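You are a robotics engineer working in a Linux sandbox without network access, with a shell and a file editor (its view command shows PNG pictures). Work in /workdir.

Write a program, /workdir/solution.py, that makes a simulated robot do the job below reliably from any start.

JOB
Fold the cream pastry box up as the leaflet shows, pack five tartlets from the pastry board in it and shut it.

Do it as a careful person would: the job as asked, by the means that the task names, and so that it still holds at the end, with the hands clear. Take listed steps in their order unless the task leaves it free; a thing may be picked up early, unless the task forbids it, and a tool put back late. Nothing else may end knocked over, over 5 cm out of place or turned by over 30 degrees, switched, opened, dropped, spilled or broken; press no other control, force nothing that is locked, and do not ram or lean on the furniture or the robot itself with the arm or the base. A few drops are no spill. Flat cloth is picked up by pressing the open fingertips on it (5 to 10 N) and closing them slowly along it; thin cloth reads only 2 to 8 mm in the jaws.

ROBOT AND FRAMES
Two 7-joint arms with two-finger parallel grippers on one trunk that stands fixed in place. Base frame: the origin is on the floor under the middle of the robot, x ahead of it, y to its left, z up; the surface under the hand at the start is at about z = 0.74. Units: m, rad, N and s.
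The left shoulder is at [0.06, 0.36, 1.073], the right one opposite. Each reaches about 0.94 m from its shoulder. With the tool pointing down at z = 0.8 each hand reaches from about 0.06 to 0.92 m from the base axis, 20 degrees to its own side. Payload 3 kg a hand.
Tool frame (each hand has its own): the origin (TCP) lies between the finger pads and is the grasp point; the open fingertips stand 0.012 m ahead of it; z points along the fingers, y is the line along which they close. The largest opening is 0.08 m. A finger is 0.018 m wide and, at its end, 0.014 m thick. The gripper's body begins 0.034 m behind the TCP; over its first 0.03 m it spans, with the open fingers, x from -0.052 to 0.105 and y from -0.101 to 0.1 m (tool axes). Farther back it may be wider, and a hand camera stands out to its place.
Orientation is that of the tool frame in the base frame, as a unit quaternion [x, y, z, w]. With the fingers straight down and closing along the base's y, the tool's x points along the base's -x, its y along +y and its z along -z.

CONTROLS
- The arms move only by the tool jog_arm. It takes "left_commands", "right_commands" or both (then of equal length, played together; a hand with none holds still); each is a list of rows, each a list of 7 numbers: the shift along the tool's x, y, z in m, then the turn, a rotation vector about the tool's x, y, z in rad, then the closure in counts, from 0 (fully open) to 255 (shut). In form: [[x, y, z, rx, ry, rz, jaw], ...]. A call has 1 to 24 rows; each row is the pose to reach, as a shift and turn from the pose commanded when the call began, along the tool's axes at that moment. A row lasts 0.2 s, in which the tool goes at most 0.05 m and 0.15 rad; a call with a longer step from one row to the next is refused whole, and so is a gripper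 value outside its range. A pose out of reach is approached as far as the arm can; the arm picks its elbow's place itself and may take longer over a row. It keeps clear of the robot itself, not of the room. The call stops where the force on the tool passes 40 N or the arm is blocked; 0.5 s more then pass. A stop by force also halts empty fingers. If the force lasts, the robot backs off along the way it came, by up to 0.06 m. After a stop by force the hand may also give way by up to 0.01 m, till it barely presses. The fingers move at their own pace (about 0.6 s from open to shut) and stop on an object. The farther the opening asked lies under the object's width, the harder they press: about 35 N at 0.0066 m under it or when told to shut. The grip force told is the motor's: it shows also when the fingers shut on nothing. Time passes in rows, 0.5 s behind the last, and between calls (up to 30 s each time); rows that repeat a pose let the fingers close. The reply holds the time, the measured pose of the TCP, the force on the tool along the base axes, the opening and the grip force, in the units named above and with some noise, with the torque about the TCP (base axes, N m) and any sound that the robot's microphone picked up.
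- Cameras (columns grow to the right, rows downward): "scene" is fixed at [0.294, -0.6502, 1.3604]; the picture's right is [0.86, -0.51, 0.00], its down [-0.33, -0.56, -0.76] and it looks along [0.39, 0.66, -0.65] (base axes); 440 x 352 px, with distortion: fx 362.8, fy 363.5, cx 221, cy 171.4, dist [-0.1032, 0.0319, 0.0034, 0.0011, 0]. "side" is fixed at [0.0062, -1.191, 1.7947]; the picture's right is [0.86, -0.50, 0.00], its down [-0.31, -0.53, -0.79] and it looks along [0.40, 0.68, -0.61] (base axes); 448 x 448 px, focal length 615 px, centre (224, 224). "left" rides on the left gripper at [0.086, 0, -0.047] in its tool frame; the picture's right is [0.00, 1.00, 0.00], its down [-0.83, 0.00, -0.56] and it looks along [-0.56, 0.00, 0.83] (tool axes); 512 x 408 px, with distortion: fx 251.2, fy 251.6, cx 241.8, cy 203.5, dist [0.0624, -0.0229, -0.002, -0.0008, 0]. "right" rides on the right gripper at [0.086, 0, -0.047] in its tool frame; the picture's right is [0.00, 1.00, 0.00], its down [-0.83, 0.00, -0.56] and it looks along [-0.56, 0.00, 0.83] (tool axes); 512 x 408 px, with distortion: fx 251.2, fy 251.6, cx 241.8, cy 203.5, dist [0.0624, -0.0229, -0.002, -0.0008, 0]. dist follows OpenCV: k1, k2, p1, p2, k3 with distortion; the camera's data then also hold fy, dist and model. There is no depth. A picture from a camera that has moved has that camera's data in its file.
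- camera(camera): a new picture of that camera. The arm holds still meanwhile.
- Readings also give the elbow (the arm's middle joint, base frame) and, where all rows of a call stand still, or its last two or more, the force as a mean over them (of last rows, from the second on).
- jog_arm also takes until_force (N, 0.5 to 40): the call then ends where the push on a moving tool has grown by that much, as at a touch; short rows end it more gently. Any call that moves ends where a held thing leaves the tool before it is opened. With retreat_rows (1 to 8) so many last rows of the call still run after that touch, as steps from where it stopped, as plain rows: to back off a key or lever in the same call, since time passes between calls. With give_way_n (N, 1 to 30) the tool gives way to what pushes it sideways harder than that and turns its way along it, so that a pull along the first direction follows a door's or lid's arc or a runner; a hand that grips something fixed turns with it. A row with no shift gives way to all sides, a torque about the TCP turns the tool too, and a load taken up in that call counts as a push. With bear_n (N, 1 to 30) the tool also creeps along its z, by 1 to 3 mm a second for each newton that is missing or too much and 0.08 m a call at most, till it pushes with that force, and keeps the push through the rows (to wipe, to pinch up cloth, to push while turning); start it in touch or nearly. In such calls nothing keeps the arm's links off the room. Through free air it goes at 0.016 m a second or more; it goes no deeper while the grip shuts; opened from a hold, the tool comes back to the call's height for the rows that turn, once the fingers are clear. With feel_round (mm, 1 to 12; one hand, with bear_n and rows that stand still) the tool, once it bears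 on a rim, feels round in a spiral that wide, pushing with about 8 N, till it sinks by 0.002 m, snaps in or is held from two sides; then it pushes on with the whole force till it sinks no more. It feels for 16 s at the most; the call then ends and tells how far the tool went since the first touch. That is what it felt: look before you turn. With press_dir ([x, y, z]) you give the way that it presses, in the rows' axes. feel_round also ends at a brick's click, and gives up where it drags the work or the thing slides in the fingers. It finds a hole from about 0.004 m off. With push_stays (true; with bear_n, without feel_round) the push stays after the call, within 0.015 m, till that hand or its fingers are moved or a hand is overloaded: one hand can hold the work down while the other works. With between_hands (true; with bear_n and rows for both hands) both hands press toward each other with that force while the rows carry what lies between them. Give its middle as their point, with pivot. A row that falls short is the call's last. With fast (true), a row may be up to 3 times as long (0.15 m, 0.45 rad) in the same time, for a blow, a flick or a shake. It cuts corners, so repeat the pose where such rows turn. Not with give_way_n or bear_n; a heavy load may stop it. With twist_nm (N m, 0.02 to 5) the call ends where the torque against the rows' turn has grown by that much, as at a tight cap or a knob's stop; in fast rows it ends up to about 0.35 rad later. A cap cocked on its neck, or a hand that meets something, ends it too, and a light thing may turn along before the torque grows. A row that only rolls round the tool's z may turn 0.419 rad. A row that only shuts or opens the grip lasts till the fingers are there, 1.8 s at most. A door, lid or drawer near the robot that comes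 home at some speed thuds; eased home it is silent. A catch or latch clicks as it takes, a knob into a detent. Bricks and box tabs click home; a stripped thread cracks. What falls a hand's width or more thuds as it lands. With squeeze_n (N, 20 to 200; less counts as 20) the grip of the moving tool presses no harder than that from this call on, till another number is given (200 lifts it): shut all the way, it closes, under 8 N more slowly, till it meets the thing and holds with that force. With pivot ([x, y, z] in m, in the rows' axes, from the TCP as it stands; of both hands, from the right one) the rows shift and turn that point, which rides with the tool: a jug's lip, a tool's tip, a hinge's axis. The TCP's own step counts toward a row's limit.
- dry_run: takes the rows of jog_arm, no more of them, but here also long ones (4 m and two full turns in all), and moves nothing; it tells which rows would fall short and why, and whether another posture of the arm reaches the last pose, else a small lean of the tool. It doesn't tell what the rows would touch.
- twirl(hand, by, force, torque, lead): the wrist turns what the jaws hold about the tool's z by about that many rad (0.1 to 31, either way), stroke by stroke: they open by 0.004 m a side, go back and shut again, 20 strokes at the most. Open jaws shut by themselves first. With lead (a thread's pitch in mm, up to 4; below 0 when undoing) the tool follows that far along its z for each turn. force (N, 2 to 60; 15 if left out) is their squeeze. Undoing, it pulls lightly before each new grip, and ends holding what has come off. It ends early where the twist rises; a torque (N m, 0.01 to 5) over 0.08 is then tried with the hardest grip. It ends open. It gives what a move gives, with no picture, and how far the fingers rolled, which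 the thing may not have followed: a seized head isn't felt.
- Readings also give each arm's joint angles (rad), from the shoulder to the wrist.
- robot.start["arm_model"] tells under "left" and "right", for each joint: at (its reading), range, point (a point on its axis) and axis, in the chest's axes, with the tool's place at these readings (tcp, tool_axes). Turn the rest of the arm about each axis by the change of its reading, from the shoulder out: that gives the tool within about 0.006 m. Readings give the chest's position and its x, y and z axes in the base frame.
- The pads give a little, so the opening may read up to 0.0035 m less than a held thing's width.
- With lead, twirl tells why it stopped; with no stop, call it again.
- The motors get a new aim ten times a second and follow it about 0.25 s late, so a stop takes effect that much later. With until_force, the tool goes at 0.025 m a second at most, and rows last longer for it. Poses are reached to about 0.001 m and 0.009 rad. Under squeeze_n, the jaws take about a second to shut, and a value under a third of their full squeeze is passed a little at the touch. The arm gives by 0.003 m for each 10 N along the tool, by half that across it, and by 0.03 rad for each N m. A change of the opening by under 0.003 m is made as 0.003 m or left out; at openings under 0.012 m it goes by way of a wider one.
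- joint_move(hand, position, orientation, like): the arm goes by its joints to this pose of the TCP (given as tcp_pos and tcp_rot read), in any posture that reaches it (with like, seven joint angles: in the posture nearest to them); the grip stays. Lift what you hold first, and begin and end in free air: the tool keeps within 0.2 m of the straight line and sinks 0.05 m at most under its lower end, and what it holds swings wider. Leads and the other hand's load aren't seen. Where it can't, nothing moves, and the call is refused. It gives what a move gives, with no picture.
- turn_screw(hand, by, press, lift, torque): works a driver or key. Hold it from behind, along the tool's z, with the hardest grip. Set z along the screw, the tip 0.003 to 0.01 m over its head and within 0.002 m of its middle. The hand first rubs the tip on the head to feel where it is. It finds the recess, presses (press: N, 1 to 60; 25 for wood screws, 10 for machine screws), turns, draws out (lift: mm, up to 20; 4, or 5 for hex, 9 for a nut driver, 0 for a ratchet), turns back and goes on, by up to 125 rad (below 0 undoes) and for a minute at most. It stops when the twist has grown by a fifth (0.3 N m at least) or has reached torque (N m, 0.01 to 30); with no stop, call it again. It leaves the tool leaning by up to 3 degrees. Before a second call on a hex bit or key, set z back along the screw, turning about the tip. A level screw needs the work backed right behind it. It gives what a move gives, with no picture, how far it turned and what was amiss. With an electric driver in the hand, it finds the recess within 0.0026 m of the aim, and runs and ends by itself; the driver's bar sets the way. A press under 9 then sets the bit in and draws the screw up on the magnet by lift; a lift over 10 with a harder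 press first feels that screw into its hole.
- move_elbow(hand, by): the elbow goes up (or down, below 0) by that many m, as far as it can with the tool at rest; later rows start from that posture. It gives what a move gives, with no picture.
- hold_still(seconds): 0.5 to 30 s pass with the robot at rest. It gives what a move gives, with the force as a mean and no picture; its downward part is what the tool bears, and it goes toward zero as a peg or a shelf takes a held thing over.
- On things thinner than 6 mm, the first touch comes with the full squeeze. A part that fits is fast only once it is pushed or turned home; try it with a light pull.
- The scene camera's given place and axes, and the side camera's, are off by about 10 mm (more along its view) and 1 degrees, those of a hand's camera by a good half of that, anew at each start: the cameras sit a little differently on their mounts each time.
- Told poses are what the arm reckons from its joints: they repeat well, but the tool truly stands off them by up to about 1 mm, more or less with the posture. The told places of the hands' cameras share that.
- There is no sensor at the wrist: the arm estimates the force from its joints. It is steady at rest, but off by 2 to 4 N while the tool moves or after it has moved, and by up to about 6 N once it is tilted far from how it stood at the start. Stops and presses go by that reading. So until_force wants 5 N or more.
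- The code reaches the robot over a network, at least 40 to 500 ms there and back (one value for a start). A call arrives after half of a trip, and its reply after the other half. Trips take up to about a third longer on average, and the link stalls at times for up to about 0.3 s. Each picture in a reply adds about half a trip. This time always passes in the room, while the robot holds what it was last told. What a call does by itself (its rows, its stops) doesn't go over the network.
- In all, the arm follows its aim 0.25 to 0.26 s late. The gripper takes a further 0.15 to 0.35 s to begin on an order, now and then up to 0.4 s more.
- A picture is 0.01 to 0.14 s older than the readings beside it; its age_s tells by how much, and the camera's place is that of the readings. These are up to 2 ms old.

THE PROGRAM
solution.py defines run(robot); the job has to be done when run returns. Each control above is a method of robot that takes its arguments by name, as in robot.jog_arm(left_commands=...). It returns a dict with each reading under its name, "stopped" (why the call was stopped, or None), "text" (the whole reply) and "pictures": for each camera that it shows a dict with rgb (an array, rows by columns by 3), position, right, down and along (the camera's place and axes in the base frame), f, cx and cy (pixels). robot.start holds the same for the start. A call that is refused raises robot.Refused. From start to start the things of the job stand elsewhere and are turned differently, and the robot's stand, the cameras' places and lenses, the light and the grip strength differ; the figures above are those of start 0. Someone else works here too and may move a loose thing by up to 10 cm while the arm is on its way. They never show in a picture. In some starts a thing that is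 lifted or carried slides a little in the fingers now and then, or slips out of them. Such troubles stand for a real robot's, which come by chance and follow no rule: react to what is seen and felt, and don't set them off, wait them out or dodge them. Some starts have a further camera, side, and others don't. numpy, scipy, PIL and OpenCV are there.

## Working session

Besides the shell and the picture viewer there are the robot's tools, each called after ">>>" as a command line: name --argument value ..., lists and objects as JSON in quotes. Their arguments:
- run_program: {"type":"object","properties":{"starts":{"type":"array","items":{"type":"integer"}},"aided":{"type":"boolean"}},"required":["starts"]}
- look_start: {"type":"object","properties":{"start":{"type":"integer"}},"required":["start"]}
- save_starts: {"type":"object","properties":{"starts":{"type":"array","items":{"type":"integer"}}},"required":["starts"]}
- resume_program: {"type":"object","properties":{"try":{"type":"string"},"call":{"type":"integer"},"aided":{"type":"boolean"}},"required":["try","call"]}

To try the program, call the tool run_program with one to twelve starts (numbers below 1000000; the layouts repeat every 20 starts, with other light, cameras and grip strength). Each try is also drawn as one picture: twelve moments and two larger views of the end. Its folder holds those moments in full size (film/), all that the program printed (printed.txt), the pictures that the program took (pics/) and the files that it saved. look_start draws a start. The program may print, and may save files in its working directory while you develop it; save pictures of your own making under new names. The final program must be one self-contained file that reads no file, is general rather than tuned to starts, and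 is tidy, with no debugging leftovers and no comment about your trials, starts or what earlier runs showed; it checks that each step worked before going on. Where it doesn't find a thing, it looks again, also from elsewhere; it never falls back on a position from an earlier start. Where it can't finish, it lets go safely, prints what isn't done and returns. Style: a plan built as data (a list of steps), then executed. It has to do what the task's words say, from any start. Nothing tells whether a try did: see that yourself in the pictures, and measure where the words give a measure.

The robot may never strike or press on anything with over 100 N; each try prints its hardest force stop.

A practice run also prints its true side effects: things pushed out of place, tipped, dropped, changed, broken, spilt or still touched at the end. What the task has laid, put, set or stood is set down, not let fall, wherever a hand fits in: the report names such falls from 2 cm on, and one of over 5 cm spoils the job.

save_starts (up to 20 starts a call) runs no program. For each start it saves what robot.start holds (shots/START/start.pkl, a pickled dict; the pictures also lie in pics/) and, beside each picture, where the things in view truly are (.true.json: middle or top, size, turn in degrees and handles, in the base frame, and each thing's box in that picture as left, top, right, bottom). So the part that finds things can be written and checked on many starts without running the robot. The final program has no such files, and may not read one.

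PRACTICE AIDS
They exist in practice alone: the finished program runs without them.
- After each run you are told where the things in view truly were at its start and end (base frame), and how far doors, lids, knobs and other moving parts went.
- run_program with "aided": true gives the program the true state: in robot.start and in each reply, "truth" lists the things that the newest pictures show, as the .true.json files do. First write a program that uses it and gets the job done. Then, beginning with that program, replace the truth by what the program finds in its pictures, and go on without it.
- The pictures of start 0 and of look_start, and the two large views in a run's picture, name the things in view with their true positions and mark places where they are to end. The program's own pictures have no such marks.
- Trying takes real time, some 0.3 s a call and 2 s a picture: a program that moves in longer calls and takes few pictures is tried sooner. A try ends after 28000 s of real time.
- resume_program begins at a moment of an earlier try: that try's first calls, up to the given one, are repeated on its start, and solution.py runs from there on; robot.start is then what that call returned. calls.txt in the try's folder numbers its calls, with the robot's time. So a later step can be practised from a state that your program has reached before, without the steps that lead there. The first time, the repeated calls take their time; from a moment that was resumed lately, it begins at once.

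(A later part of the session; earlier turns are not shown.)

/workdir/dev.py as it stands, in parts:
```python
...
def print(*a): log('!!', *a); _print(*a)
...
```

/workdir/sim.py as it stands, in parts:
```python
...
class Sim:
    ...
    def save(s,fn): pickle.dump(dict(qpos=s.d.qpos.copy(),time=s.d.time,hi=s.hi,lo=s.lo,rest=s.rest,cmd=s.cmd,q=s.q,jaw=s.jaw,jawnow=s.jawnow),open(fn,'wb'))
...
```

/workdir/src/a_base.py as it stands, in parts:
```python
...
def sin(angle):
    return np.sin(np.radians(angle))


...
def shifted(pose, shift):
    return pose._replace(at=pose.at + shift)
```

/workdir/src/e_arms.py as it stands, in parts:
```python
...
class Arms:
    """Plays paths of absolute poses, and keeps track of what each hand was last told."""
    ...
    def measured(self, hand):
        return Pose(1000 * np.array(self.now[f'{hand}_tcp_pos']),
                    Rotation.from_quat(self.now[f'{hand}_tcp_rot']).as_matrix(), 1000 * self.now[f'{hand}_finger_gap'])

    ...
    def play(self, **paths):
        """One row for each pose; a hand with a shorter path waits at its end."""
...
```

```bash
cd /workdir && cat src/g_plan.py; cat fin.py; cat mkstate.py; cat mk2.py
```

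```text
# rests: the angles between which these creases, or sums of them, must rest once the hands are off.
Step = namedtuple('Step', 'name action arguments rests tries', defaults=((), {}, 4))
DOUBLE_WALL = {'near side': (75, 105), 'far side': (75, 105), 'front wall': (80, 100),
               'wall top + inner wall': (150, 210)}

PLAN = [
    Step('find the blank and the pastry board', Job.survey),
    Step('feel the height of the table', Job.feel_table),
    Step('lay the blank square', Job.lay_square),
    Step('calibrate the hand cameras', Job.calibrate),
    Step('set the blank in its place', Job.lay_square),
    *[Step(f'raise the {which} side', Job.raise_side, (which,), {f'{which} side': (20, 60)}, 12)
      for which in ('near', 'far')],
    *[Step(f'fold the {which} side up', Job.fold_side, (which,), {f'{which} side': (68, 92)})
      for which in ('far', 'near')],
    *[Step(f'fold the {which} {end} ear in', Job.fold_ear, (which, end, angle), {f'{which} {end} ear': (80, 106)})
      for end, angle in (('back', 154), ('front', 152)) for which in ('near', 'far')],
    Step('raise the front wall and roll the inner wall over', Job.fold_front, (), DOUBLE_WALL),
    Step('press the tabs into their slots', Job.press_tabs, (), DOUBLE_WALL),
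    Step('move the tray within reach', Job.place_tray, (68, 106)),
    Step('crease the back wall and the lid', Job.crease_lid, (), {'back wall': (2, 14), 'lid': (2, 14)}),
    *[Step(f'fold the {which} wing in', Job.fold_wing, (which,), {f'{which} wing': (82, 106)})
      for which in ('far', 'near')],
    Step('fold the flap in', Job.fold_flap, (), {'flap': (38, 90)}),
    Step('move the tray wholly onto the table', Job.place_tray, (115, 93)),
    *[Step(f'pack tartlet {count}', Job.pack, (count,), tries=8) for count in range(1, 6)],
    Step('shut the lid', Job.shut, (), {'back wall + lid': (172, 188), 'flap': (55, 117)}),
]


def run(robot):
    job = Job(robot)
    for index, step in enumerate(PLAN):
        if not job.carry_out(step):
            print('Not done:', '; '.join(step.name for step in PLAN[index:]))
            break
    else:
        print('Done: the box is folded, packed and shut.')
    job.stand_clear()
"""offline helpers for final-build runs"""
exec(open('vt.py').read()); exec(open('src/e_arms.py').read())
class Run:
    def __init__(s,run):
        s.run=run; s.F=F=[f for f in sorted(glob.glob(f'runs/{run}/pics/*.png'),key=lambda f:int(f.split('/')[-1].split('_')[0])) if '/000_' not in f]
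        hands=''.join(f.split('_')[-1][0] for f in F); i=hands.index('rrrlll',2); s.M={h:Mount() for h in HANDS}; s.edge=None
        s.edge=find_table_edge(s.V([f for f in F[:2] if 'right' in f][0]),740)
        box=locate([s.V(F[i-1])],Box(560,-180,180,740),reach=150,swing=20); adjust_mounts([s.V(f) for f in F[i:i+6]],box)
    def file(s,n): return glob.glob(f'runs/{s.run}/pics/{n:03d}_*.png')[0]
    def V(s,f,other=None):
        if isinstance(f,int): f=s.file(f)
        p=load(f); balls=own(p)
        if other:
            q=load(s.file(other)); C=np.column_stack([q['right'],q['down'],q['along']]); R=C@CAMR.T; at=1000*np.array(q['position'])-R@CAM
            balls+=hand_balls(at,R,80,at-400*R[:,2])
        return View(p,s.M[f.split('_')[-1][:-4]],balls,s.edge and (s.edge,740))
    def pair(s,n): return [s.V(n,n+1),s.V(n+1,n)]
def say(b): return f'({b.x:.0f} {b.y:.0f} {b.yaw:.0f}) '+' '.join(f"{''.join(w[0] for w in n.split()).upper() if ' ' in n else n}={b.folds[n]:.0f}" for n in CREASES)
"""mkstate.py RUN CALL INDEX x y yaw [fold=angle ...]: a state.txt for resuming a final-build run in the dev build"""
exec(open('vt.py').read()); exec(open('src/e_arms.py').read())
run,call,index=sys.argv[1],int(sys.argv[2]),int(sys.argv[3])
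F=[f for f in sorted(glob.glob(f'runs/{run}/pics/*.png'),key=lambda f:int(f.split('/')[-1].split('_')[0])) if '/000_' not in f]
hands=''.join(f.split('_')[-1][0] for f in F); i=hands.index('rrrlll',2)
M={h:Mount() for h in HANDS}
def V(f,brink=None): p=load(f); return View(p,M[f.split('_')[-1][:-4]],own(p),brink)
edge=find_table_edge(V([f for f in F[:2] if 'right' in f][0]),740)
views=[V(f,(edge,740)) for f in F[i:i+6]]
box=locate([V(F[i-1],(edge,740))],Box(560,-180,180,740),reach=150,swing=20); print(adjust_mounts(views,box),[m.error for m in M.values()])
ov=V([f for f in F[:2] if 'left' in f][0]); board=find_board(ov,np.mean(find_tartlets(ov,752),0),50)
edge=find_table_edge(V([f for f in F[:2] if 'right' in f][0]),740)
folds=dict(Box(0,0,0,0).folds)
if index>13: folds.update(TRAY); folds.update({'near back ear':90,'far back ear':90})
if index>19: folds.update({'back wall':6,'lid':6,'flap':52,'near wing':90,'far wing':90})
folds.update({a.split('=')[0].replace('_',' '):float(a.split('=')[1]) for a in sys.argv[7:]})
b=dict(x=float(sys.argv[4]),y=float(sys.argv[5]),yaw=float(sys.argv[6]),table=740.2,folds=folds)
open(f'runs/{run}/state.txt','w').write(json.dumps(dict(aim={},box=b,home=b,mounts={h:m.error.tolist() for h,m in M.items()},edge=edge,board=board.tolist(),packed=[],clicks=2*(index>14),n=call,index=index))+'\n')
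"""mk2.py final | mk2.py dev CHEAT LAST [try step]: assemble solution.py"""
import sys,glob,json,os
src=''.join(open(f).read() for f in sorted(glob.glob('src/*.py')))
if sys.argv[1]=='dev':
    st=None
    if len(sys.argv)>4:
        st=[j for j in map(json.loads,open(f'runs/{sys.argv[4]}/state.txt')) if j['index']==int(sys.argv[5])][0]; print('resume at call',st['n'])
    src+=f'\nCHEAT,LAST,STATE={sys.argv[2]},{sys.argv[3]},{st!r}\n'+open('dev.py').read()
    if os.environ.get('X'): src+=open(os.environ['X']).read()
open('solution.py','w').write(src)
```

```bash
cd /workdir && ls runs/072_start118/film && python3 - <<'E'
from PIL import Image
import glob
ns=[96,112,113,117,125,126]
ims=[Image.open(glob.glob(f'runs/072_start118/pics/{n:03d}_*.png')[0]) for n in ns]
W=Image.new('RGB',(512*3,408*2))
for i,im in enumerate(ims): W.paste(im,((i%3)*512,(i//3)*408))
W.save('tmp/a.png')
E
cat runs/072_start118/pics/117_right.json; sed -n 88,100p runs/072_start118/calls.txt
```

```text
00_0s.png
01_17s.png
02_37s.png
03_49s.png
04_67s.png
05_87s.png
06_106s.png
07_125s.png
08_149s.png
09_168s.png
10_200s.png
11_235s.png
{"position": [0.5409, -0.3623, 0.9638], "right": [-0.9996, -0.0294, 0.0013], "down": [-0.0234, 0.8241, 0.5659], "along": [-0.0176, 0.5657, -0.8245], "f": 251.2, "cx": 241.8, "cy": 203.5, "fy": 251.6, "dist": [0.0624, -0.0229, -0.002, -0.0008, 0], "model": "radial", "age_s": 0.097}88 155.8 s jog_arm
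89 155.9 s camera
90 156.2 s camera
91 158.9 s jog_arm
92 160.9 s jog_arm
93 161.0 s camera
94 162.6 s jog_arm
95 164.2 s hold_still
96 165.5 s jog_arm
97 168.1 s jog_arm
98 170.3 s jog_arm
99 172.0 s jog_arm
100 172.1 s camera
```

View /workdir/tmp/a.png

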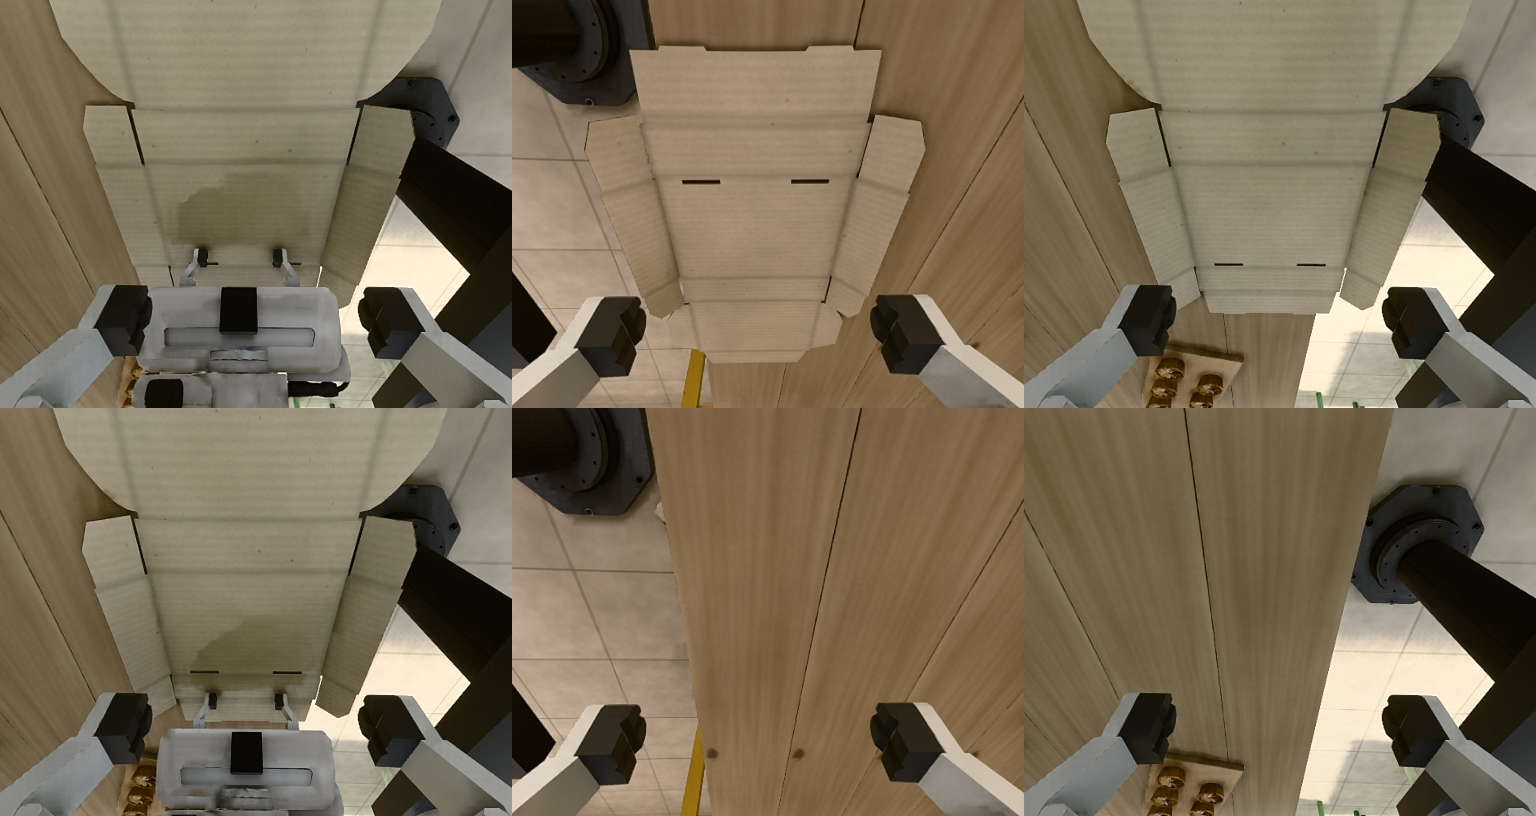

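```bash
cd /workdir && for f in runs/0[5-7]*/printed.txt; do grep -H "passed its limit" $f | sed -e 's#runs/##; s#/printed.txt##; s/the force on the tool passed its limit at//; s/(the readings.*//' | cut -c1-150; done; ls -d runs/05[6-9]* runs/06* runs/07* | wc -l; cat dev.py; cat mt.py | head -60
```

```text
056_start26:shut the lid: stopped in row 11 (right hand):  49 N 
056_start26:shut the lid: stopped in row 11 (right hand):  47 N 
056_start26:shut the lid: stopped in row 11 (right hand):  48 N 
058_start42:raise the near side: stopped in row 3 (left hand):  40 N 
058_start49:raise the front wall and roll the inner wall over: stopped in row 3 (left hand):  41 N 
058_start49:raise the front wall and roll the inner wall over: stopped in row 3 (left hand):  41 N 
058_start49:raise the front wall and roll the inner wall over: stopped in row 2 (left hand):  45 N 
058_start56:raise the far side: stopped in row 2 (left hand):  40 N 
058_start68:lay the blank square: stopped in row 9 (right hand):  40 N 
061_start60:pack tartlet 4: stopped in row 3 (left hand):  40 N 
061_start60:pack tartlet 4: stopped in row 3 (left hand):  40 N 
061_start60:pack tartlet 4: stopped in row 3 (left hand):  40 N 
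061_start60:pack tartlet 4: stopped in row 2 (left hand):  55 N 
061_start60:pack tartlet 4: stopped in row 3 (left hand):  40 N 
061_start63:fold the near front ear in: stopped in row 9 (right hand):  94 N 
061_start67:set the blank in its place: stopped in row 3 (right hand):  40 N 
061_start67:raise the far side: stopped in row 8 (left hand):  40 N 
063_start60:<run_path>.Failed: stopped in row 4 (left hand):  40 N 
063_start73:<run_path>.Failed: stopped in row 4 (left hand):  40 N 
065_start60:raise the far side: stopped in row 8 (left hand):  40 N 
065_start77:fold the flap in: stopped in row 11 (left hand):  40 N 
065_start78:raise the far side: stopped in row 8 (left hand):  40 N 
068_start85:raise the far side: stopped in row 8 (left hand):  40 N 
068_start85:raise the far side: stopped in row 8 (left hand):  40 N 
068_start87:fold the flap in: stopped in row 12 (left hand):  40 N 
071_start102:raise the near side: stopped in row 4 (left hand):  40 N 
071_start92:fold the flap in: stopped in row 11 (left hand):  40 N 
071_start99:fold the flap in: stopped in row 10 (left hand):  40 N 
072_start117:lay the blank square: stopped in row 15 (right hand):  40 N 
072_start118:fold the far side up: stopped in row 3 (left hand):  97 N 
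67


# ===== development harness (not part of the final program) =====
import sys, pickle, json, base64, time as _time, traceback
np.set_printoptions(suppress=True, precision=1, linewidth=200)
FLAT = {'': (0, 0), 'right side': (96.5, 0), 'left side': (-96.5, 0), 'back wall': (0, 74), 'front wall': (0, -74), 'lid': (0, 122), 'wall top': (0, -122), 'inner wall': (0, -129), 'lid flap': (0, 260)}
def log(*a):
    with open('log.txt', 'a') as f: f.write(' '.join(map(str, a)) + '\n')
def myname(n): return n.replace('cream pastry box', '').strip().replace('right', 'near').replace('left', 'far').replace('lid wing', 'wing').replace('lid flap', 'flap')
def short(n): return ''.join(w[0] for w in n.split()).upper() if ' ' in n else n
def truebox(truth, last=None):
    parts = {t['name'].replace('cream pastry box', '').strip(): t for t in truth if t['name'].startswith('cream')}
    P = []; Q = []
    for n, q in FLAT.items():
        p = parts[n].get('pivot', parts[n].get('centre')) if n in parts else (0, 0, 1)
        if p[2] < 0.7435: P.append(p[:2]); Q.append(q)
    if '' in parts and not P: P = [parts['']['centre'][:2]]; Q = [(0, 0)]
    if not P or ('' not in parts and len(P) < 3): b = last.copy() if last else Box(0, 0, 0, 740.)
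    else:
        P = np.array(P) * 1000; Q = np.array(Q, float); yaw = parts['']['yaw'] if '' in parts else None
        if len(P) > 3 or yaw is None:
            p = P - P.mean(0); q = Q - Q.mean(0); y = np.degrees(np.arctan2((q[:, 0] * p[:, 1] - q[:, 1] * p[:, 0]).sum(), (p * q).sum()))
            yaw = y if yaw is None else yaw + np.clip(wrap(y - yaw), -.5, .5)
        o = P.mean(0) - turn(Z, yaw)[:2, :2] @ Q.mean(0); b = Box(*o, yaw % 360, 740., last.folds if last else None)
    for n, t in parts.items():
        if myname(n) in b.folds: b.folds[myname(n)] = t['now']
    b.tilt = parts['']['tilt'] if '' in parts else 0
    return b
class Proxy:
    def __init__(s, robot):
        s.r = robot; s.n = 0; s.Refused = robot.Refused; s.start = robot.start; s.true = None; s.shown = {}; s.job = None; s.t = 0; s.tarts = []; s.npic = 0
        s.note(robot.start)
    def note(s, r):
        s.t = r.get('time_s', s.t)
        if r.get('truth'):
            s.true = truebox(r['truth'], s.true); s.truth = r['truth']
            s.tarts = [np.array(t['centre']) * 1000 for t in r['truth'] if t['name'] == 'tartlet']
    def state(s):
        if not s.true: return ''
        b = s.true; out = ''
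        pose = f'({b.x:.0f} {b.y:.0f} {b.yaw:.0f}{" t%d" % b.tilt if b.tilt else ""})'
        if s.shown.get('pose') != pose: out += pose; s.shown['pose'] = pose
        for n, v in b.folds.items():
            if abs(v - s.shown.get(n, 0)) > 1.5: out += f' {short(n)}={v:.0f}'; s.shown[n] = v
        return out
    def __getattr__(s, name):
        def call(**kw):
            f = sys._getframe(1)
            while f and not (isinstance(f.f_locals.get('self'), Job) and f.f_code.co_name not in ('move', 'move_near', 'picture', 'lift', 'look', 'inspect', 'confirm')): f = f.f_back
            tag = f'{f.f_code.co_name}:{f.f_lineno - f.f_code.co_firstlineno}' if f else ''
            r = getattr(s.r, name)(**kw); s.n += 1; s.note(r); msg = ''
            if name == 'camera': return r
            if name == 'jog_arm':
                for h in HANDS:
                    if kw.get(h + '_commands'):
                        at, ax, _ = s.job.arms.aim[h]; row = kw[h + '_commands'][-1]; B = s.job.box.axes
                        e = (1000 * np.array(r[h + '_tcp_pos']) - at - ax @ row[:3] * 1000) @ B; F = np.array(r[h + '_ft_force']) @ B
                        msg += f' {h[0]}' + (f' e{e}' if norm(e) > 1.5 else '') + (f' F{np.rint(F).astype(int)}' if norm(F) > 4.5 else '') + (f' g{r[h + "_finger_gap"] * 1000:.1f}/{r[h + "_gripper_force"]}' if r[h + '_gripper_force'] > 0.5 else '')
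            extra = [l for l in r['text'].split('\n') if l and not l.startswith(('time_s', 'left_', 'right_', 'chest', 'left joints', 'right joints')) and l != '{}']
            log(f'#{s.n} {s.t:.0f}s {tag}{" still" if name == "hold_still" else ""}{msg} |{s.state()}', *[e[:170] for e in extra])
            with open('joints.txt', 'a') as g: g.write(json.dumps([s.n, tag, r['left_joint angles'], r['right_joint angles']]) + '\n')
            return r
        return call
def report(job, views, guess, changed, kind):
    P = job.robot; T = P.true; b = job.box
    if not T: return
    d = np.array([b.x - T.x, b.y - T.y, 0]) @ T.axes
    sup = support(views, b) if views else (0, 1)
    log(f'  {kind} d=({d[0]:.1f} {d[1]:.1f} {wrap(b.yaw - T.yaw):.1f}) s={sup[0] / max(sup[1], 1):.2f}/{sup[0]:.0f}', *[f'{short(n)}={b.folds[n]:.0f}/{T.folds[n]:.0f}' for n in CREASES if n in changed or abs(b.folds[n] - T.folds[n]) > 4])
def flat(b): return dict(x=float(b.x), y=float(b.y), yaw=float(b.yaw), table=float(b.table), folds={k: float(v) for k, v in b.folds.items()})
_look, _picture, _carry_out, _tartlets = Job.look, Job.picture, Job.carry_out, Job.tartlets
def dev_picture(self, hand):
    v = _picture(self, hand); P = self.robot; v.n = P.n
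    with open('views.txt', 'a') as f: f.write(json.dumps(dict(n=P.n, hand=hand, edge=self.edge, balls=[[*map(float, p), r] for p, r in self.arms.balls(hand)], mount=self.mounts[hand].error.tolist(), true=P.true and flat(P.true), tarts=[t.tolist() for t in P.tarts])) + '\n')
    return v
def dev_look(self, hands, changed=()):
    guess = self.box.copy(); views = []
    try: views = _look(self, hands, changed)
    except Failed:
        if not CHEAT: raise
        log('  LOOK FAILED'); views = [self.picture(h) for h in hands]
    finally:
        with open('looks.txt', 'a') as f: f.write(json.dumps(dict(step=self.step_name, views=[v.n for v in views], guess=flat(guess), changed=list(changed), true=self.robot.true and flat(self.robot.true))) + '\n')
    report(self, views, guess, changed, 'look')
    if CHEAT and self.mounts['left'].error.any():
        T = self.robot.true
        if CHEAT > 1 or norm((self.box.origin - T.origin)[:2]) > 3 or abs(wrap(self.box.yaw - T.yaw)) > 1.5: self.box = Box(T.x, T.y, T.yaw, self.box.table, self.box.folds)
        self.box.folds = dict(T.folds)
    return views
def dev_tartlets(self, view):
    a, b = _tartlets(self, view); T = self.robot.tarts
    if T:
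        err = lambda p: min((p - t + 9 * Z for t in T), key=norm)
        log('  tartlets in', [np.rint(p[:2]).astype(int).tolist() for p in a], 'out', len(b), 'of', len(T), 'err', *[np.rint(err(p)).astype(int) for p in [self.box.world(q + 3 * Z) for q in a] + b])
    return a, b
def dev_carry_out(self, step):
    P = self.robot; self.step_name = step.name; i = PLAN.index(step)
    keep = dict(aim={h: [p.at.tolist(), p.axes.tolist(), p.gap] for h, p in self.arms.aim.items()}, box=flat(self.box), mounts={h: m.error.tolist() for h, m in self.mounts.items()}, edge=self.edge,
                board=None if self.board is None else self.board.tolist(), packed=[p.tolist() for p in self.packed], home=self.home and flat(self.home), clicks=self.arms.clicks, n=P.n, index=i)
    with open('state.txt', 'a') as f: f.write(json.dumps(keep) + '\n')
    log(f'== {i} {step.name} (after call {P.n})')
    ok = _carry_out(self, step)
    if i < 4: report(self, None, None, (), 'now'); log(f'  table {self.box.table:.1f} edge {self.edge} board {self.board[:, 1].min() if self.board is not None else 0:.0f}', *[m.error for m in self.mounts.values()])
    log(f'-- {i} {"ok" if ok else "FAILED"} attempts={self.attempt + 1}', ' '.join(f'{short(n)}={P.true.folds[n]:.0f}' for k in step.rests for n in k.split(' + ')) if P.true else '')
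    return ok
Job.look, Job.picture, Job.carry_out, Job.tartlets = dev_look, dev_picture, dev_carry_out, dev_tartlets
_print = print
def print(*a): log('!!', *a); _print(*a)
def run(robot):
    P = Proxy(robot); first = 0
    if STATE: P.n = STATE['n']; P.start = P.hold_still(seconds=0.5)
    job = P.job = Job(P)
    if STATE:
        S = STATE; first = S['index']; job.arms.aim.update({h: Pose(np.array(a), np.array(b), g) for h, (a, b, g) in S['aim'].items()}); job.box = Box(**S['box'])
        for h in HANDS: job.mounts[h].error[:] = S['mounts'][h]
        job.home = S.get('home') and Box(**S['home']); job.edge = S['edge']; job.board = np.array(S['board']); job.packed = [np.array(p) for p in S['packed']]; job.arms.clicks = S['clicks']
    try:
        if 'extra' in globals(): extra(job)
        for step in PLAN[first:LAST + 1]:
            if not job.carry_out(step): print('Not done:', step.name); break
        job.stand_clear(); log('END', P.t, P.true and {short(n): round(v) for n, v in P.true.folds.items() if 'tab' not in n})
    except Exception:
        log(traceback.format_exc()); raise
"""mt.py first last [snap|X=..,Y=..,E=..]: run steps of the plan on my own model (looks replaced by truth)"""
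import sys,glob,os
src=''.join(open(f).read() for f in sorted(glob.glob('src/*.py')))
CHEAT,LAST,STATE=0,99,None
exec(src+open('dev.py').read())
def log(*a): _print(' '.join(map(str,a))[:260])
from sim import Sim
import kin
first,last=int(sys.argv[1]),int(sys.argv[2]); arg=sys.argv[3] if len(sys.argv)>3 else ''
o={k:float(v) for k,v in(a.split('=') for a in (sys.argv[4] if 'pkl' in arg and len(sys.argv)>4 else arg).split(',') if '=' in a)}
E=o.get('E',415)
robot=Sim((o.get('X',530)/1000,o.get('Y',-203)/1000),o.get('A',180),edge=E/1000,snap=arg if 'pkl' in arg else None,keep=o.get('K',0.65))
P=Proxy(robot); job=P.job=Job(P); job.edge=E; job.box=P.true.copy(); by=o.get('B',0); job.board=np.array([[500,by,752],[800,by,752],[800,by+160,752],[500,by+160,752.]])
ERR=np.array([o.get('dx',0),o.get('dy',0),o.get('da',0)])
def look(self,hands,changed=()):
    T=P.true; d=T.axes@[*ERR[:2],0]; self.box=Box(T.x+d[0],T.y+d[1],T.yaw+ERR[2],740.+o.get('dz',0),T.folds); return [None]
Job.look=look; Job.picture=lambda s,h:None; Job.measure_room=lambda s:None; adjust_mounts=lambda v,b:True; report=lambda *a:None; job.arms.clicks=2
if 'pkl' in arg: job.arms.aim={h:Pose(robot.cmd[h][0]*1000,robot.cmd[h][1],max(0,2000*robot.jaw[h])) for h in HANDS}
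else:
    for h in HANDS: job.arms.elbow_out(h,job.parked(h))
look(job,0)
if os.environ.get('X'): exec(open(os.environ['X']).read())
for i in range(first,last+1):
    if PLAN[i].action in(Job.pack,Job.feel_table): continue
    step=PLAN[i]._replace(tries=int(o.get('T',1))); PLAN[i]=step
    ok=job.carry_out(step); robot.save(f'tmp/{os.environ.get("N","m")}{i+1}.pkl')
robot.sheet('tmp/a.png',eye=(0.35,-0.35,0.25))
```

```bash
cd /workdir && for r in 061_start63 061_start67 065_start60 065_start78 065_start77 058_start42 058_start56 058_start68; do echo "=== $r"; grep -B4 -A1 -m2 "^!!.*passed its limit" runs/$r/log.txt | grep -v '^!!' | sed 's/stopped in row/STOP row/; s/: the force on the tool passed its limit//; s/(the readings.*//' | cut -c1-170; done
```

```text
=== 061_start63
#143 289s fold_ear:23 l |
#144 294s fold_ear:24 l |(542 -197 182) NS=85 NFE=141
#145 296s fold_ear:25 still |
#146 298s fold_ear:26 l e[ -2.7 -18.9  -1.2] |(470 -217 215) stops so far: 1, the hardest at 94 N STOP row 9 (right hand) at 94 N 
#147 300s let_go:2 still |(470 -216 215) stops so far: 1, the hardest at 94 N
=== 061_start67
  look d=(0.4 0.4 -0.0) s=0.99/333
#66 115s hold:3 r |
#67 116s hold:4 r e[-0.5 -0.   4.2] F[ 3 -1 10] |
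#68 117s drag:3 r e[2.9 7.5 4.5] |(528 -205 184) stops so far: 1, the hardest at 40 N STOP row 3 (right hand) at 40 N 
#69 119s let_go:2 still | stops so far: 1, the hardest at 40 N
--
#90 156s pin_for_side:3 l e[ 2.9  1.9 12. ] F[11 -6 25] |(528 -206 184) stops so far: 1, the hardest at 40 N
  look d=(0.2 0.3 0.0) s=0.99/194 NS=35/39
#92 159s crack:3 r e[ 0.6 -1.3  0.9] |(528 -207 184) stops so far: 1, the hardest at 40 N
#93 161s seat:4 r e[-4.5  0.5  3.3] |(527 -207 184) stops so far: 2, the hardest at 40 N STOP row 8 (left hand) at 40 N 
#94 163s let_go:2 still | stops so far: 2, the hardest at 40 N
=== 065_start60
#76 138s pin_for_side:3 l e[ 1.8  1.6 11.9] F[ 9 -5 24] |(538 -175 183)
  look d=(-0.1 -1.3 -0.3) s=1.00/188 NS=34/39
#78 141s crack:3 r |(539 -175 183)
#79 144s seat:4 r e[-4.1  0.2  2.6] |(538 -175 183) stops so far: 1, the hardest at 40 N STOP row 8 (left hand) at 40 N 
#80 146s let_go:2 still | stops so far: 1, the hardest at 40 N
=== 065_start78
#74 124s pin_for_side:3 l e[ 2.1  2.1 12.2] F[ 8 -2 22] |(535 -176 182)
  look d=(0.3 -0.1 0.1) s=0.98/188 NS=34/40
#76 127s crack:3 r |(536 -176 182)
#77 129s seat:4 r e[-5.3 -0.   3.1] |(535 -176 181) stops so far: 1, the hardest at 40 N STOP row 8 (left hand) at 40 N 
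#78 131s let_go:2 still | stops so far: 1, the hardest at 40 N
=== 065_start77
#278 604s fold_on_lid:5 l r |
#279 606s fold_on_lid:6 r |
#280 609s fold_on_lid:7 l e[-0.6  0.4  7.7] F[ 5 -5 16] |(581 -86 179 t7) flap=20
#281 612s fold_on_lid:8 r e[-0.5 10.6  0.8] |(577 -79 181 t6) BW=6 lid=3 flap=62 stops so far: 1, the hardest at 40 N STOP row 11 (left hand) at 40 N 
#282 614s let_go:2 still |(577 -79 181 t7) stops so far: 1, the hardest at 40 N
=== 058_start42
  look d=(0.6 0.0 -0.2) s=0.98/210
#58 104s raise_side:7 r |(539 -176 183)
#59 107s seat:4 r e[ 3.9 -0.2 -0.2] F[12  1  2] |
#60 108s raise_side:15 r e[ 31.4  -0.3 -35. ] |(543 -174 184) NS=4 stops so far: 1, the hardest at 40 N STOP row 3 (left hand) at 40 N 
#61 110s let_go:2 still | stops so far: 1, the hardest at 40 N
=== 058_start56
  look d=(-0.6 -0.2 0.4) s=0.98/192
#84 138s crack:3 r |(538 -182 179)
#85 140s seat:4 r e[-4.3 -0.2  3.1] F[-9  0  2] |
#86 141s crack:5 r e[ -9.4  -0.3 -18.8] |(537 -182 179) stops so far: 1, the hardest at 40 N STOP row 2 (left hand) at 40 N 
#87 143s let_go:2 still | stops so far: 1, the hardest at 40 N
=== 058_start68
  look d=(2.9 8.7 -0.4) s=0.83/281
#33 63s hold:3 r |
#34 64s hold:4 r e[ 0.1 -0.3  3.8] F[ 3  0 13] |
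#35 66s drag:3 r e[24.8 16.6  4.1] |(510 -181 182) stops so far: 1, the hardest at 40 N STOP row 9 (right hand) at 40 N 
#36 68s let_go:2 still | stops so far: 1, the hardest at 40 N
```

```bash
cd /workdir
cat > tmp/x_hold1.py <<'E'
def run(robot):
    np.set_printoptions(suppress=True, precision=2, linewidth=200)
    arms = Arms(robot)
    def show(tag):
        r = arms.now; print(tag, r['time_s'], arms.measured('left').at, np.array(r['left_ft_force']), np.array(r['left_torque']), r['left_finger_gap'], r['stopped'])
    show('start')
    robot.camera(camera='right')
    home = arms.aim['right']
    for i in range(25):
        try: arms.play(right=[shifted(home, Z * 5 * sin(30 * k)) for k in range(1, 7 if i < 6 else 25)])
        except Failed as e:
            show('FAIL'); break
        show(i)
    robot.camera(camera='right')
E
cat src/a_base.py src/b_box.py src/c_see.py src/d_table.py src/e_arms.py src/f_job.py tmp/x_hold1.py > solution.py
```

```text
(no output)
```

>>> resume_program --try "072_start118" --call 92

```text
start 118: the program ran to its end; ended at 276 s after 27 calls; force stops 0; side effects: tart box front is still touched; picture: runs/073_start118/film.png
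truly, at the start (base frame, m): cream pastry box middle [0.638, -0.123, 0.741], turned -162.0 degrees; tartlet middle [0.753, 0.302, 0.761], turned 32.0 degrees; cream pastry box inside top [0.639, -0.125, 0.743], turned -162.0 degrees; tartlet middle [0.638, 0.207, 0.761], turned 57.0 degrees; tartlet middle [0.701, 0.142, 0.761], turned -18.0 degrees; tartlet middle [0.727, 0.222, 0.761], turned 7.0 degrees; tartlet middle [0.664, 0.287, 0.761], turned 82.0 degrees; cream pastry box right side middle [0.523, -0.16, 0.741], turned to 0.0 degrees (shut 90.0, open 0.0); pastry board middle [0.689, 0.235, 0.746], turned -18.0 degrees; cream pastry box back wall middle [0.668, -0.217, 0.741], turned to -0.0 degrees (shut 90.0, open 0.0); cream pastry box right back ear middle [0.553, -0.253, 0.741], turned to 0.0 degrees (shut 90.0, open 0.0); cream pastry box front wall middle [0.609, -0.029, 0.741], turned to -0.0 degrees (shut 90.0, open 0.0); cream pastry box right front ear middle [0.493, -0.064, 0.741], turned to -0.0 degrees (shut 90.0, open 0.0); cream pastry box lid middle [0.696, -0.305, 0.741], turned to 0.0 degrees (shut 90.0, open 0.0); cream pastry box right lid wing middle [0.592, -0.342, 0.741], turned to 0.0 degrees (shut 90.0, open 0.0); cream pastry box wall top middle [0.6, -0.003, 0.741], turned to -0.0 degrees (shut 90.0, open 0.0)
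truly, at the end (base frame, m): cream pastry box middle [0.539, -0.178, 0.742], turned -178.0 degrees; tartlet middle [0.753, 0.302, 0.761], turned 32.0 degrees; cream pastry box inside top [0.539, -0.18, 0.743], turned -178.0 degrees; tartlet middle [0.638, 0.207, 0.761], turned 57.0 degrees; tartlet middle [0.701, 0.142, 0.761], turned -18.0 degrees; tartlet middle [0.727, 0.222, 0.761], turned 7.0 degrees; tartlet middle [0.664, 0.287, 0.761], turned 82.0 degrees; cream pastry box wall top middle [0.535, -0.052, 0.741], turned to 0.4 degrees (shut 90.0, open 0.0); cream pastry box front wall middle [0.536, -0.08, 0.741], turned to -0.0 degrees (shut 90.0, open 0.0); cream pastry box inner wall middle [0.534, -0.025, 0.742], turned to -0.0 degrees (shut 90.0, open 0.0); cream pastry box left front ear middle [0.65, -0.075, 0.757], turned to 0.0 degrees (shut 90.0, open 0.0); cream pastry box right front ear middle [0.421, -0.081, 0.757], turned to -0.0 degrees (shut 90.0, open 0.0); cream pastry box left side middle [0.653, -0.175, 0.757], turned to 40.5 degrees (shut 90.0, open 0.0); cream pastry box right side middle [0.423, -0.181, 0.757], turned to 38.8 degrees (shut 90.0, open 0.0); cream pastry box back wall middle [0.541, -0.276, 0.742], turned to -0.0 degrees (shut 90.0, open 0.0); cream pastry box right back ear middle [0.426, -0.279, 0.757], turned to 0.0 degrees (shut 90.0, open 0.0)
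truly, parts that move: cream pastry box right side turns from 90 (shut) to 0 (open) degrees: 0 at the start, -1.7 to 72.9 on the way, 38.8 at the end; cream pastry box back wall turns from 90 (shut) to 0 (open) degrees: -0 at the start, -0 to -0 on the way, -0 at the end; cream pastry box right back ear turns from 90 (shut) to 0 (open) degrees: 0 at the start, 0 to 0 on the way, 0 at the end; cream pastry box front wall turns from 90 (shut) to 0 (open) degrees: -0 at the start, -0 to -0 on the way, -0 at the end; cream pastry box right front ear turns from 90 (shut) to 0 (open) degrees: -0 at the start, -0 to -0 on the way, -0 at the end; cream pastry box lid turns from 90 (shut) to 0 (open) degrees: 0 at the start, 0 to 0 on the way, 0 at the end; cream pastry box right lid wing turns from 90 (shut) to 0 (open) degrees: 0 at the start, 0 to 0 on the way, 0 at the end; cream pastry box wall top turns from 90 (shut) to 0 (open) degrees: -0 at the start, -0 to 0.4 on the way, 0.4 at the end
start 160.9 [534.  -64.4 756.7] [-6.4  4.9 23.8] [0.27 0.45 0.19] 0.08 None
0 163.0 [534.  -64.4 756.7] [-6.6  5.  23.9] [0.26 0.42 0.17] 0.08 None
1 164.8 [534.1 -64.4 756.7] [-6.3  5.1 23.7] [0.27 0.42 0.19] 0.08 None
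2 166.6 [534.1 -64.4 756.7] [-6.6  4.9 23.9] [0.26 0.42 0.2 ] 0.08 None
3 168.5 [534.1 -64.4 756.7] [-6.   4.6 23.3] [0.26 0.43 0.18] 0.08 None
4 170.3 [534.1 -64.4 756.7] [-6.2  4.5 23.4] [0.26 0.41 0.21] 0.08 None
5 172.2 [534.1 -64.5 756.7] [-6.3  5.2 23.9] [0.25 0.44 0.2 ] 0.08 None
6 177.6 [534.2 -64.5 756.7] [-6.   4.3 23.3] [0.26 0.43 0.23] 0.08 None
7 183.0 [534.2 -64.5 756.7] [-5.8  4.2 23.1] [0.24 0.42 0.21] 0.08 None
8 188.5 [534.3 -64.6 756.7] [-6.   4.6 23.7] [0.26 0.42 0.19] 0.08 None
9 193.9 [534.3 -64.6 756.7] [-5.6  3.8 23.5] [0.26 0.44 0.21] 0.08 None
10 199.4 [534.4 -64.7 756.7] [-5.5  4.2 23.2] [0.24 0.45 0.2 ] 0.08 None
11 204.8 [534.4 -64.7 756.7] [-5.   3.6 23.2] [0.26 0.43 0.19] 0.08 None
12 210.3 [534.5 -64.7 756.7] [-4.9  3.5 23.1] [0.27 0.44 0.19] 0.08 None
13 215.7 [534.5 -64.7 756.7] [-5.   3.2 22.9] [0.26 0.45 0.18] 0.08 None
14 221.2 [534.5 -64.8 756.7] [-5.3  3.6 23.6] [0.27 0.4  0.14] 0.08 None
15 226.6 [534.8 -64.8 756.9] [-4.7  3.  22.8] [0.25 0.43 0.2 ] 0.08 None
16 232.1 [534.8 -64.8 756.9] [-4.8  3.3 22.8] [0.27 0.46 0.2 ] 0.08 None
17 237.6 [534.9 -64.9 756.9] [-5.   3.7 23.7] [0.26 0.44 0.2 ] 0.08 None
18 243.0 [534.9 -64.9 756.9] [-4.6  2.5 22.8] [0.26 0.43 0.19] 0.08 None
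19 248.6 [534.9 -64.9 756.9] [-4.3  3.  22.8] [0.25 0.43 0.19] 0.08 None
20 254.1 [535.  -65.  756.9] [-4.3  2.8 22.5] [0.24 0.41 0.2 ] 0.08 None
21 259.5 [535.  -65.  756.9] [-3.9  2.6 22.5] [0.22 0.44 0.19] 0.08 None
22 265.0 [535.  -65.  756.9] [-4.   2.7 22.4] [0.25 0.47 0.2 ] 0.08 None
23 270.6 [535.1 -65.  756.9] [-3.7  2.1 22.5] [0.25 0.43 0.17] 0.08 None
24 276.0 [535.1 -65.1 756.9] [-3.5  2.1 21.8] [0.23 0.42 0.2 ] 0.08 None
```

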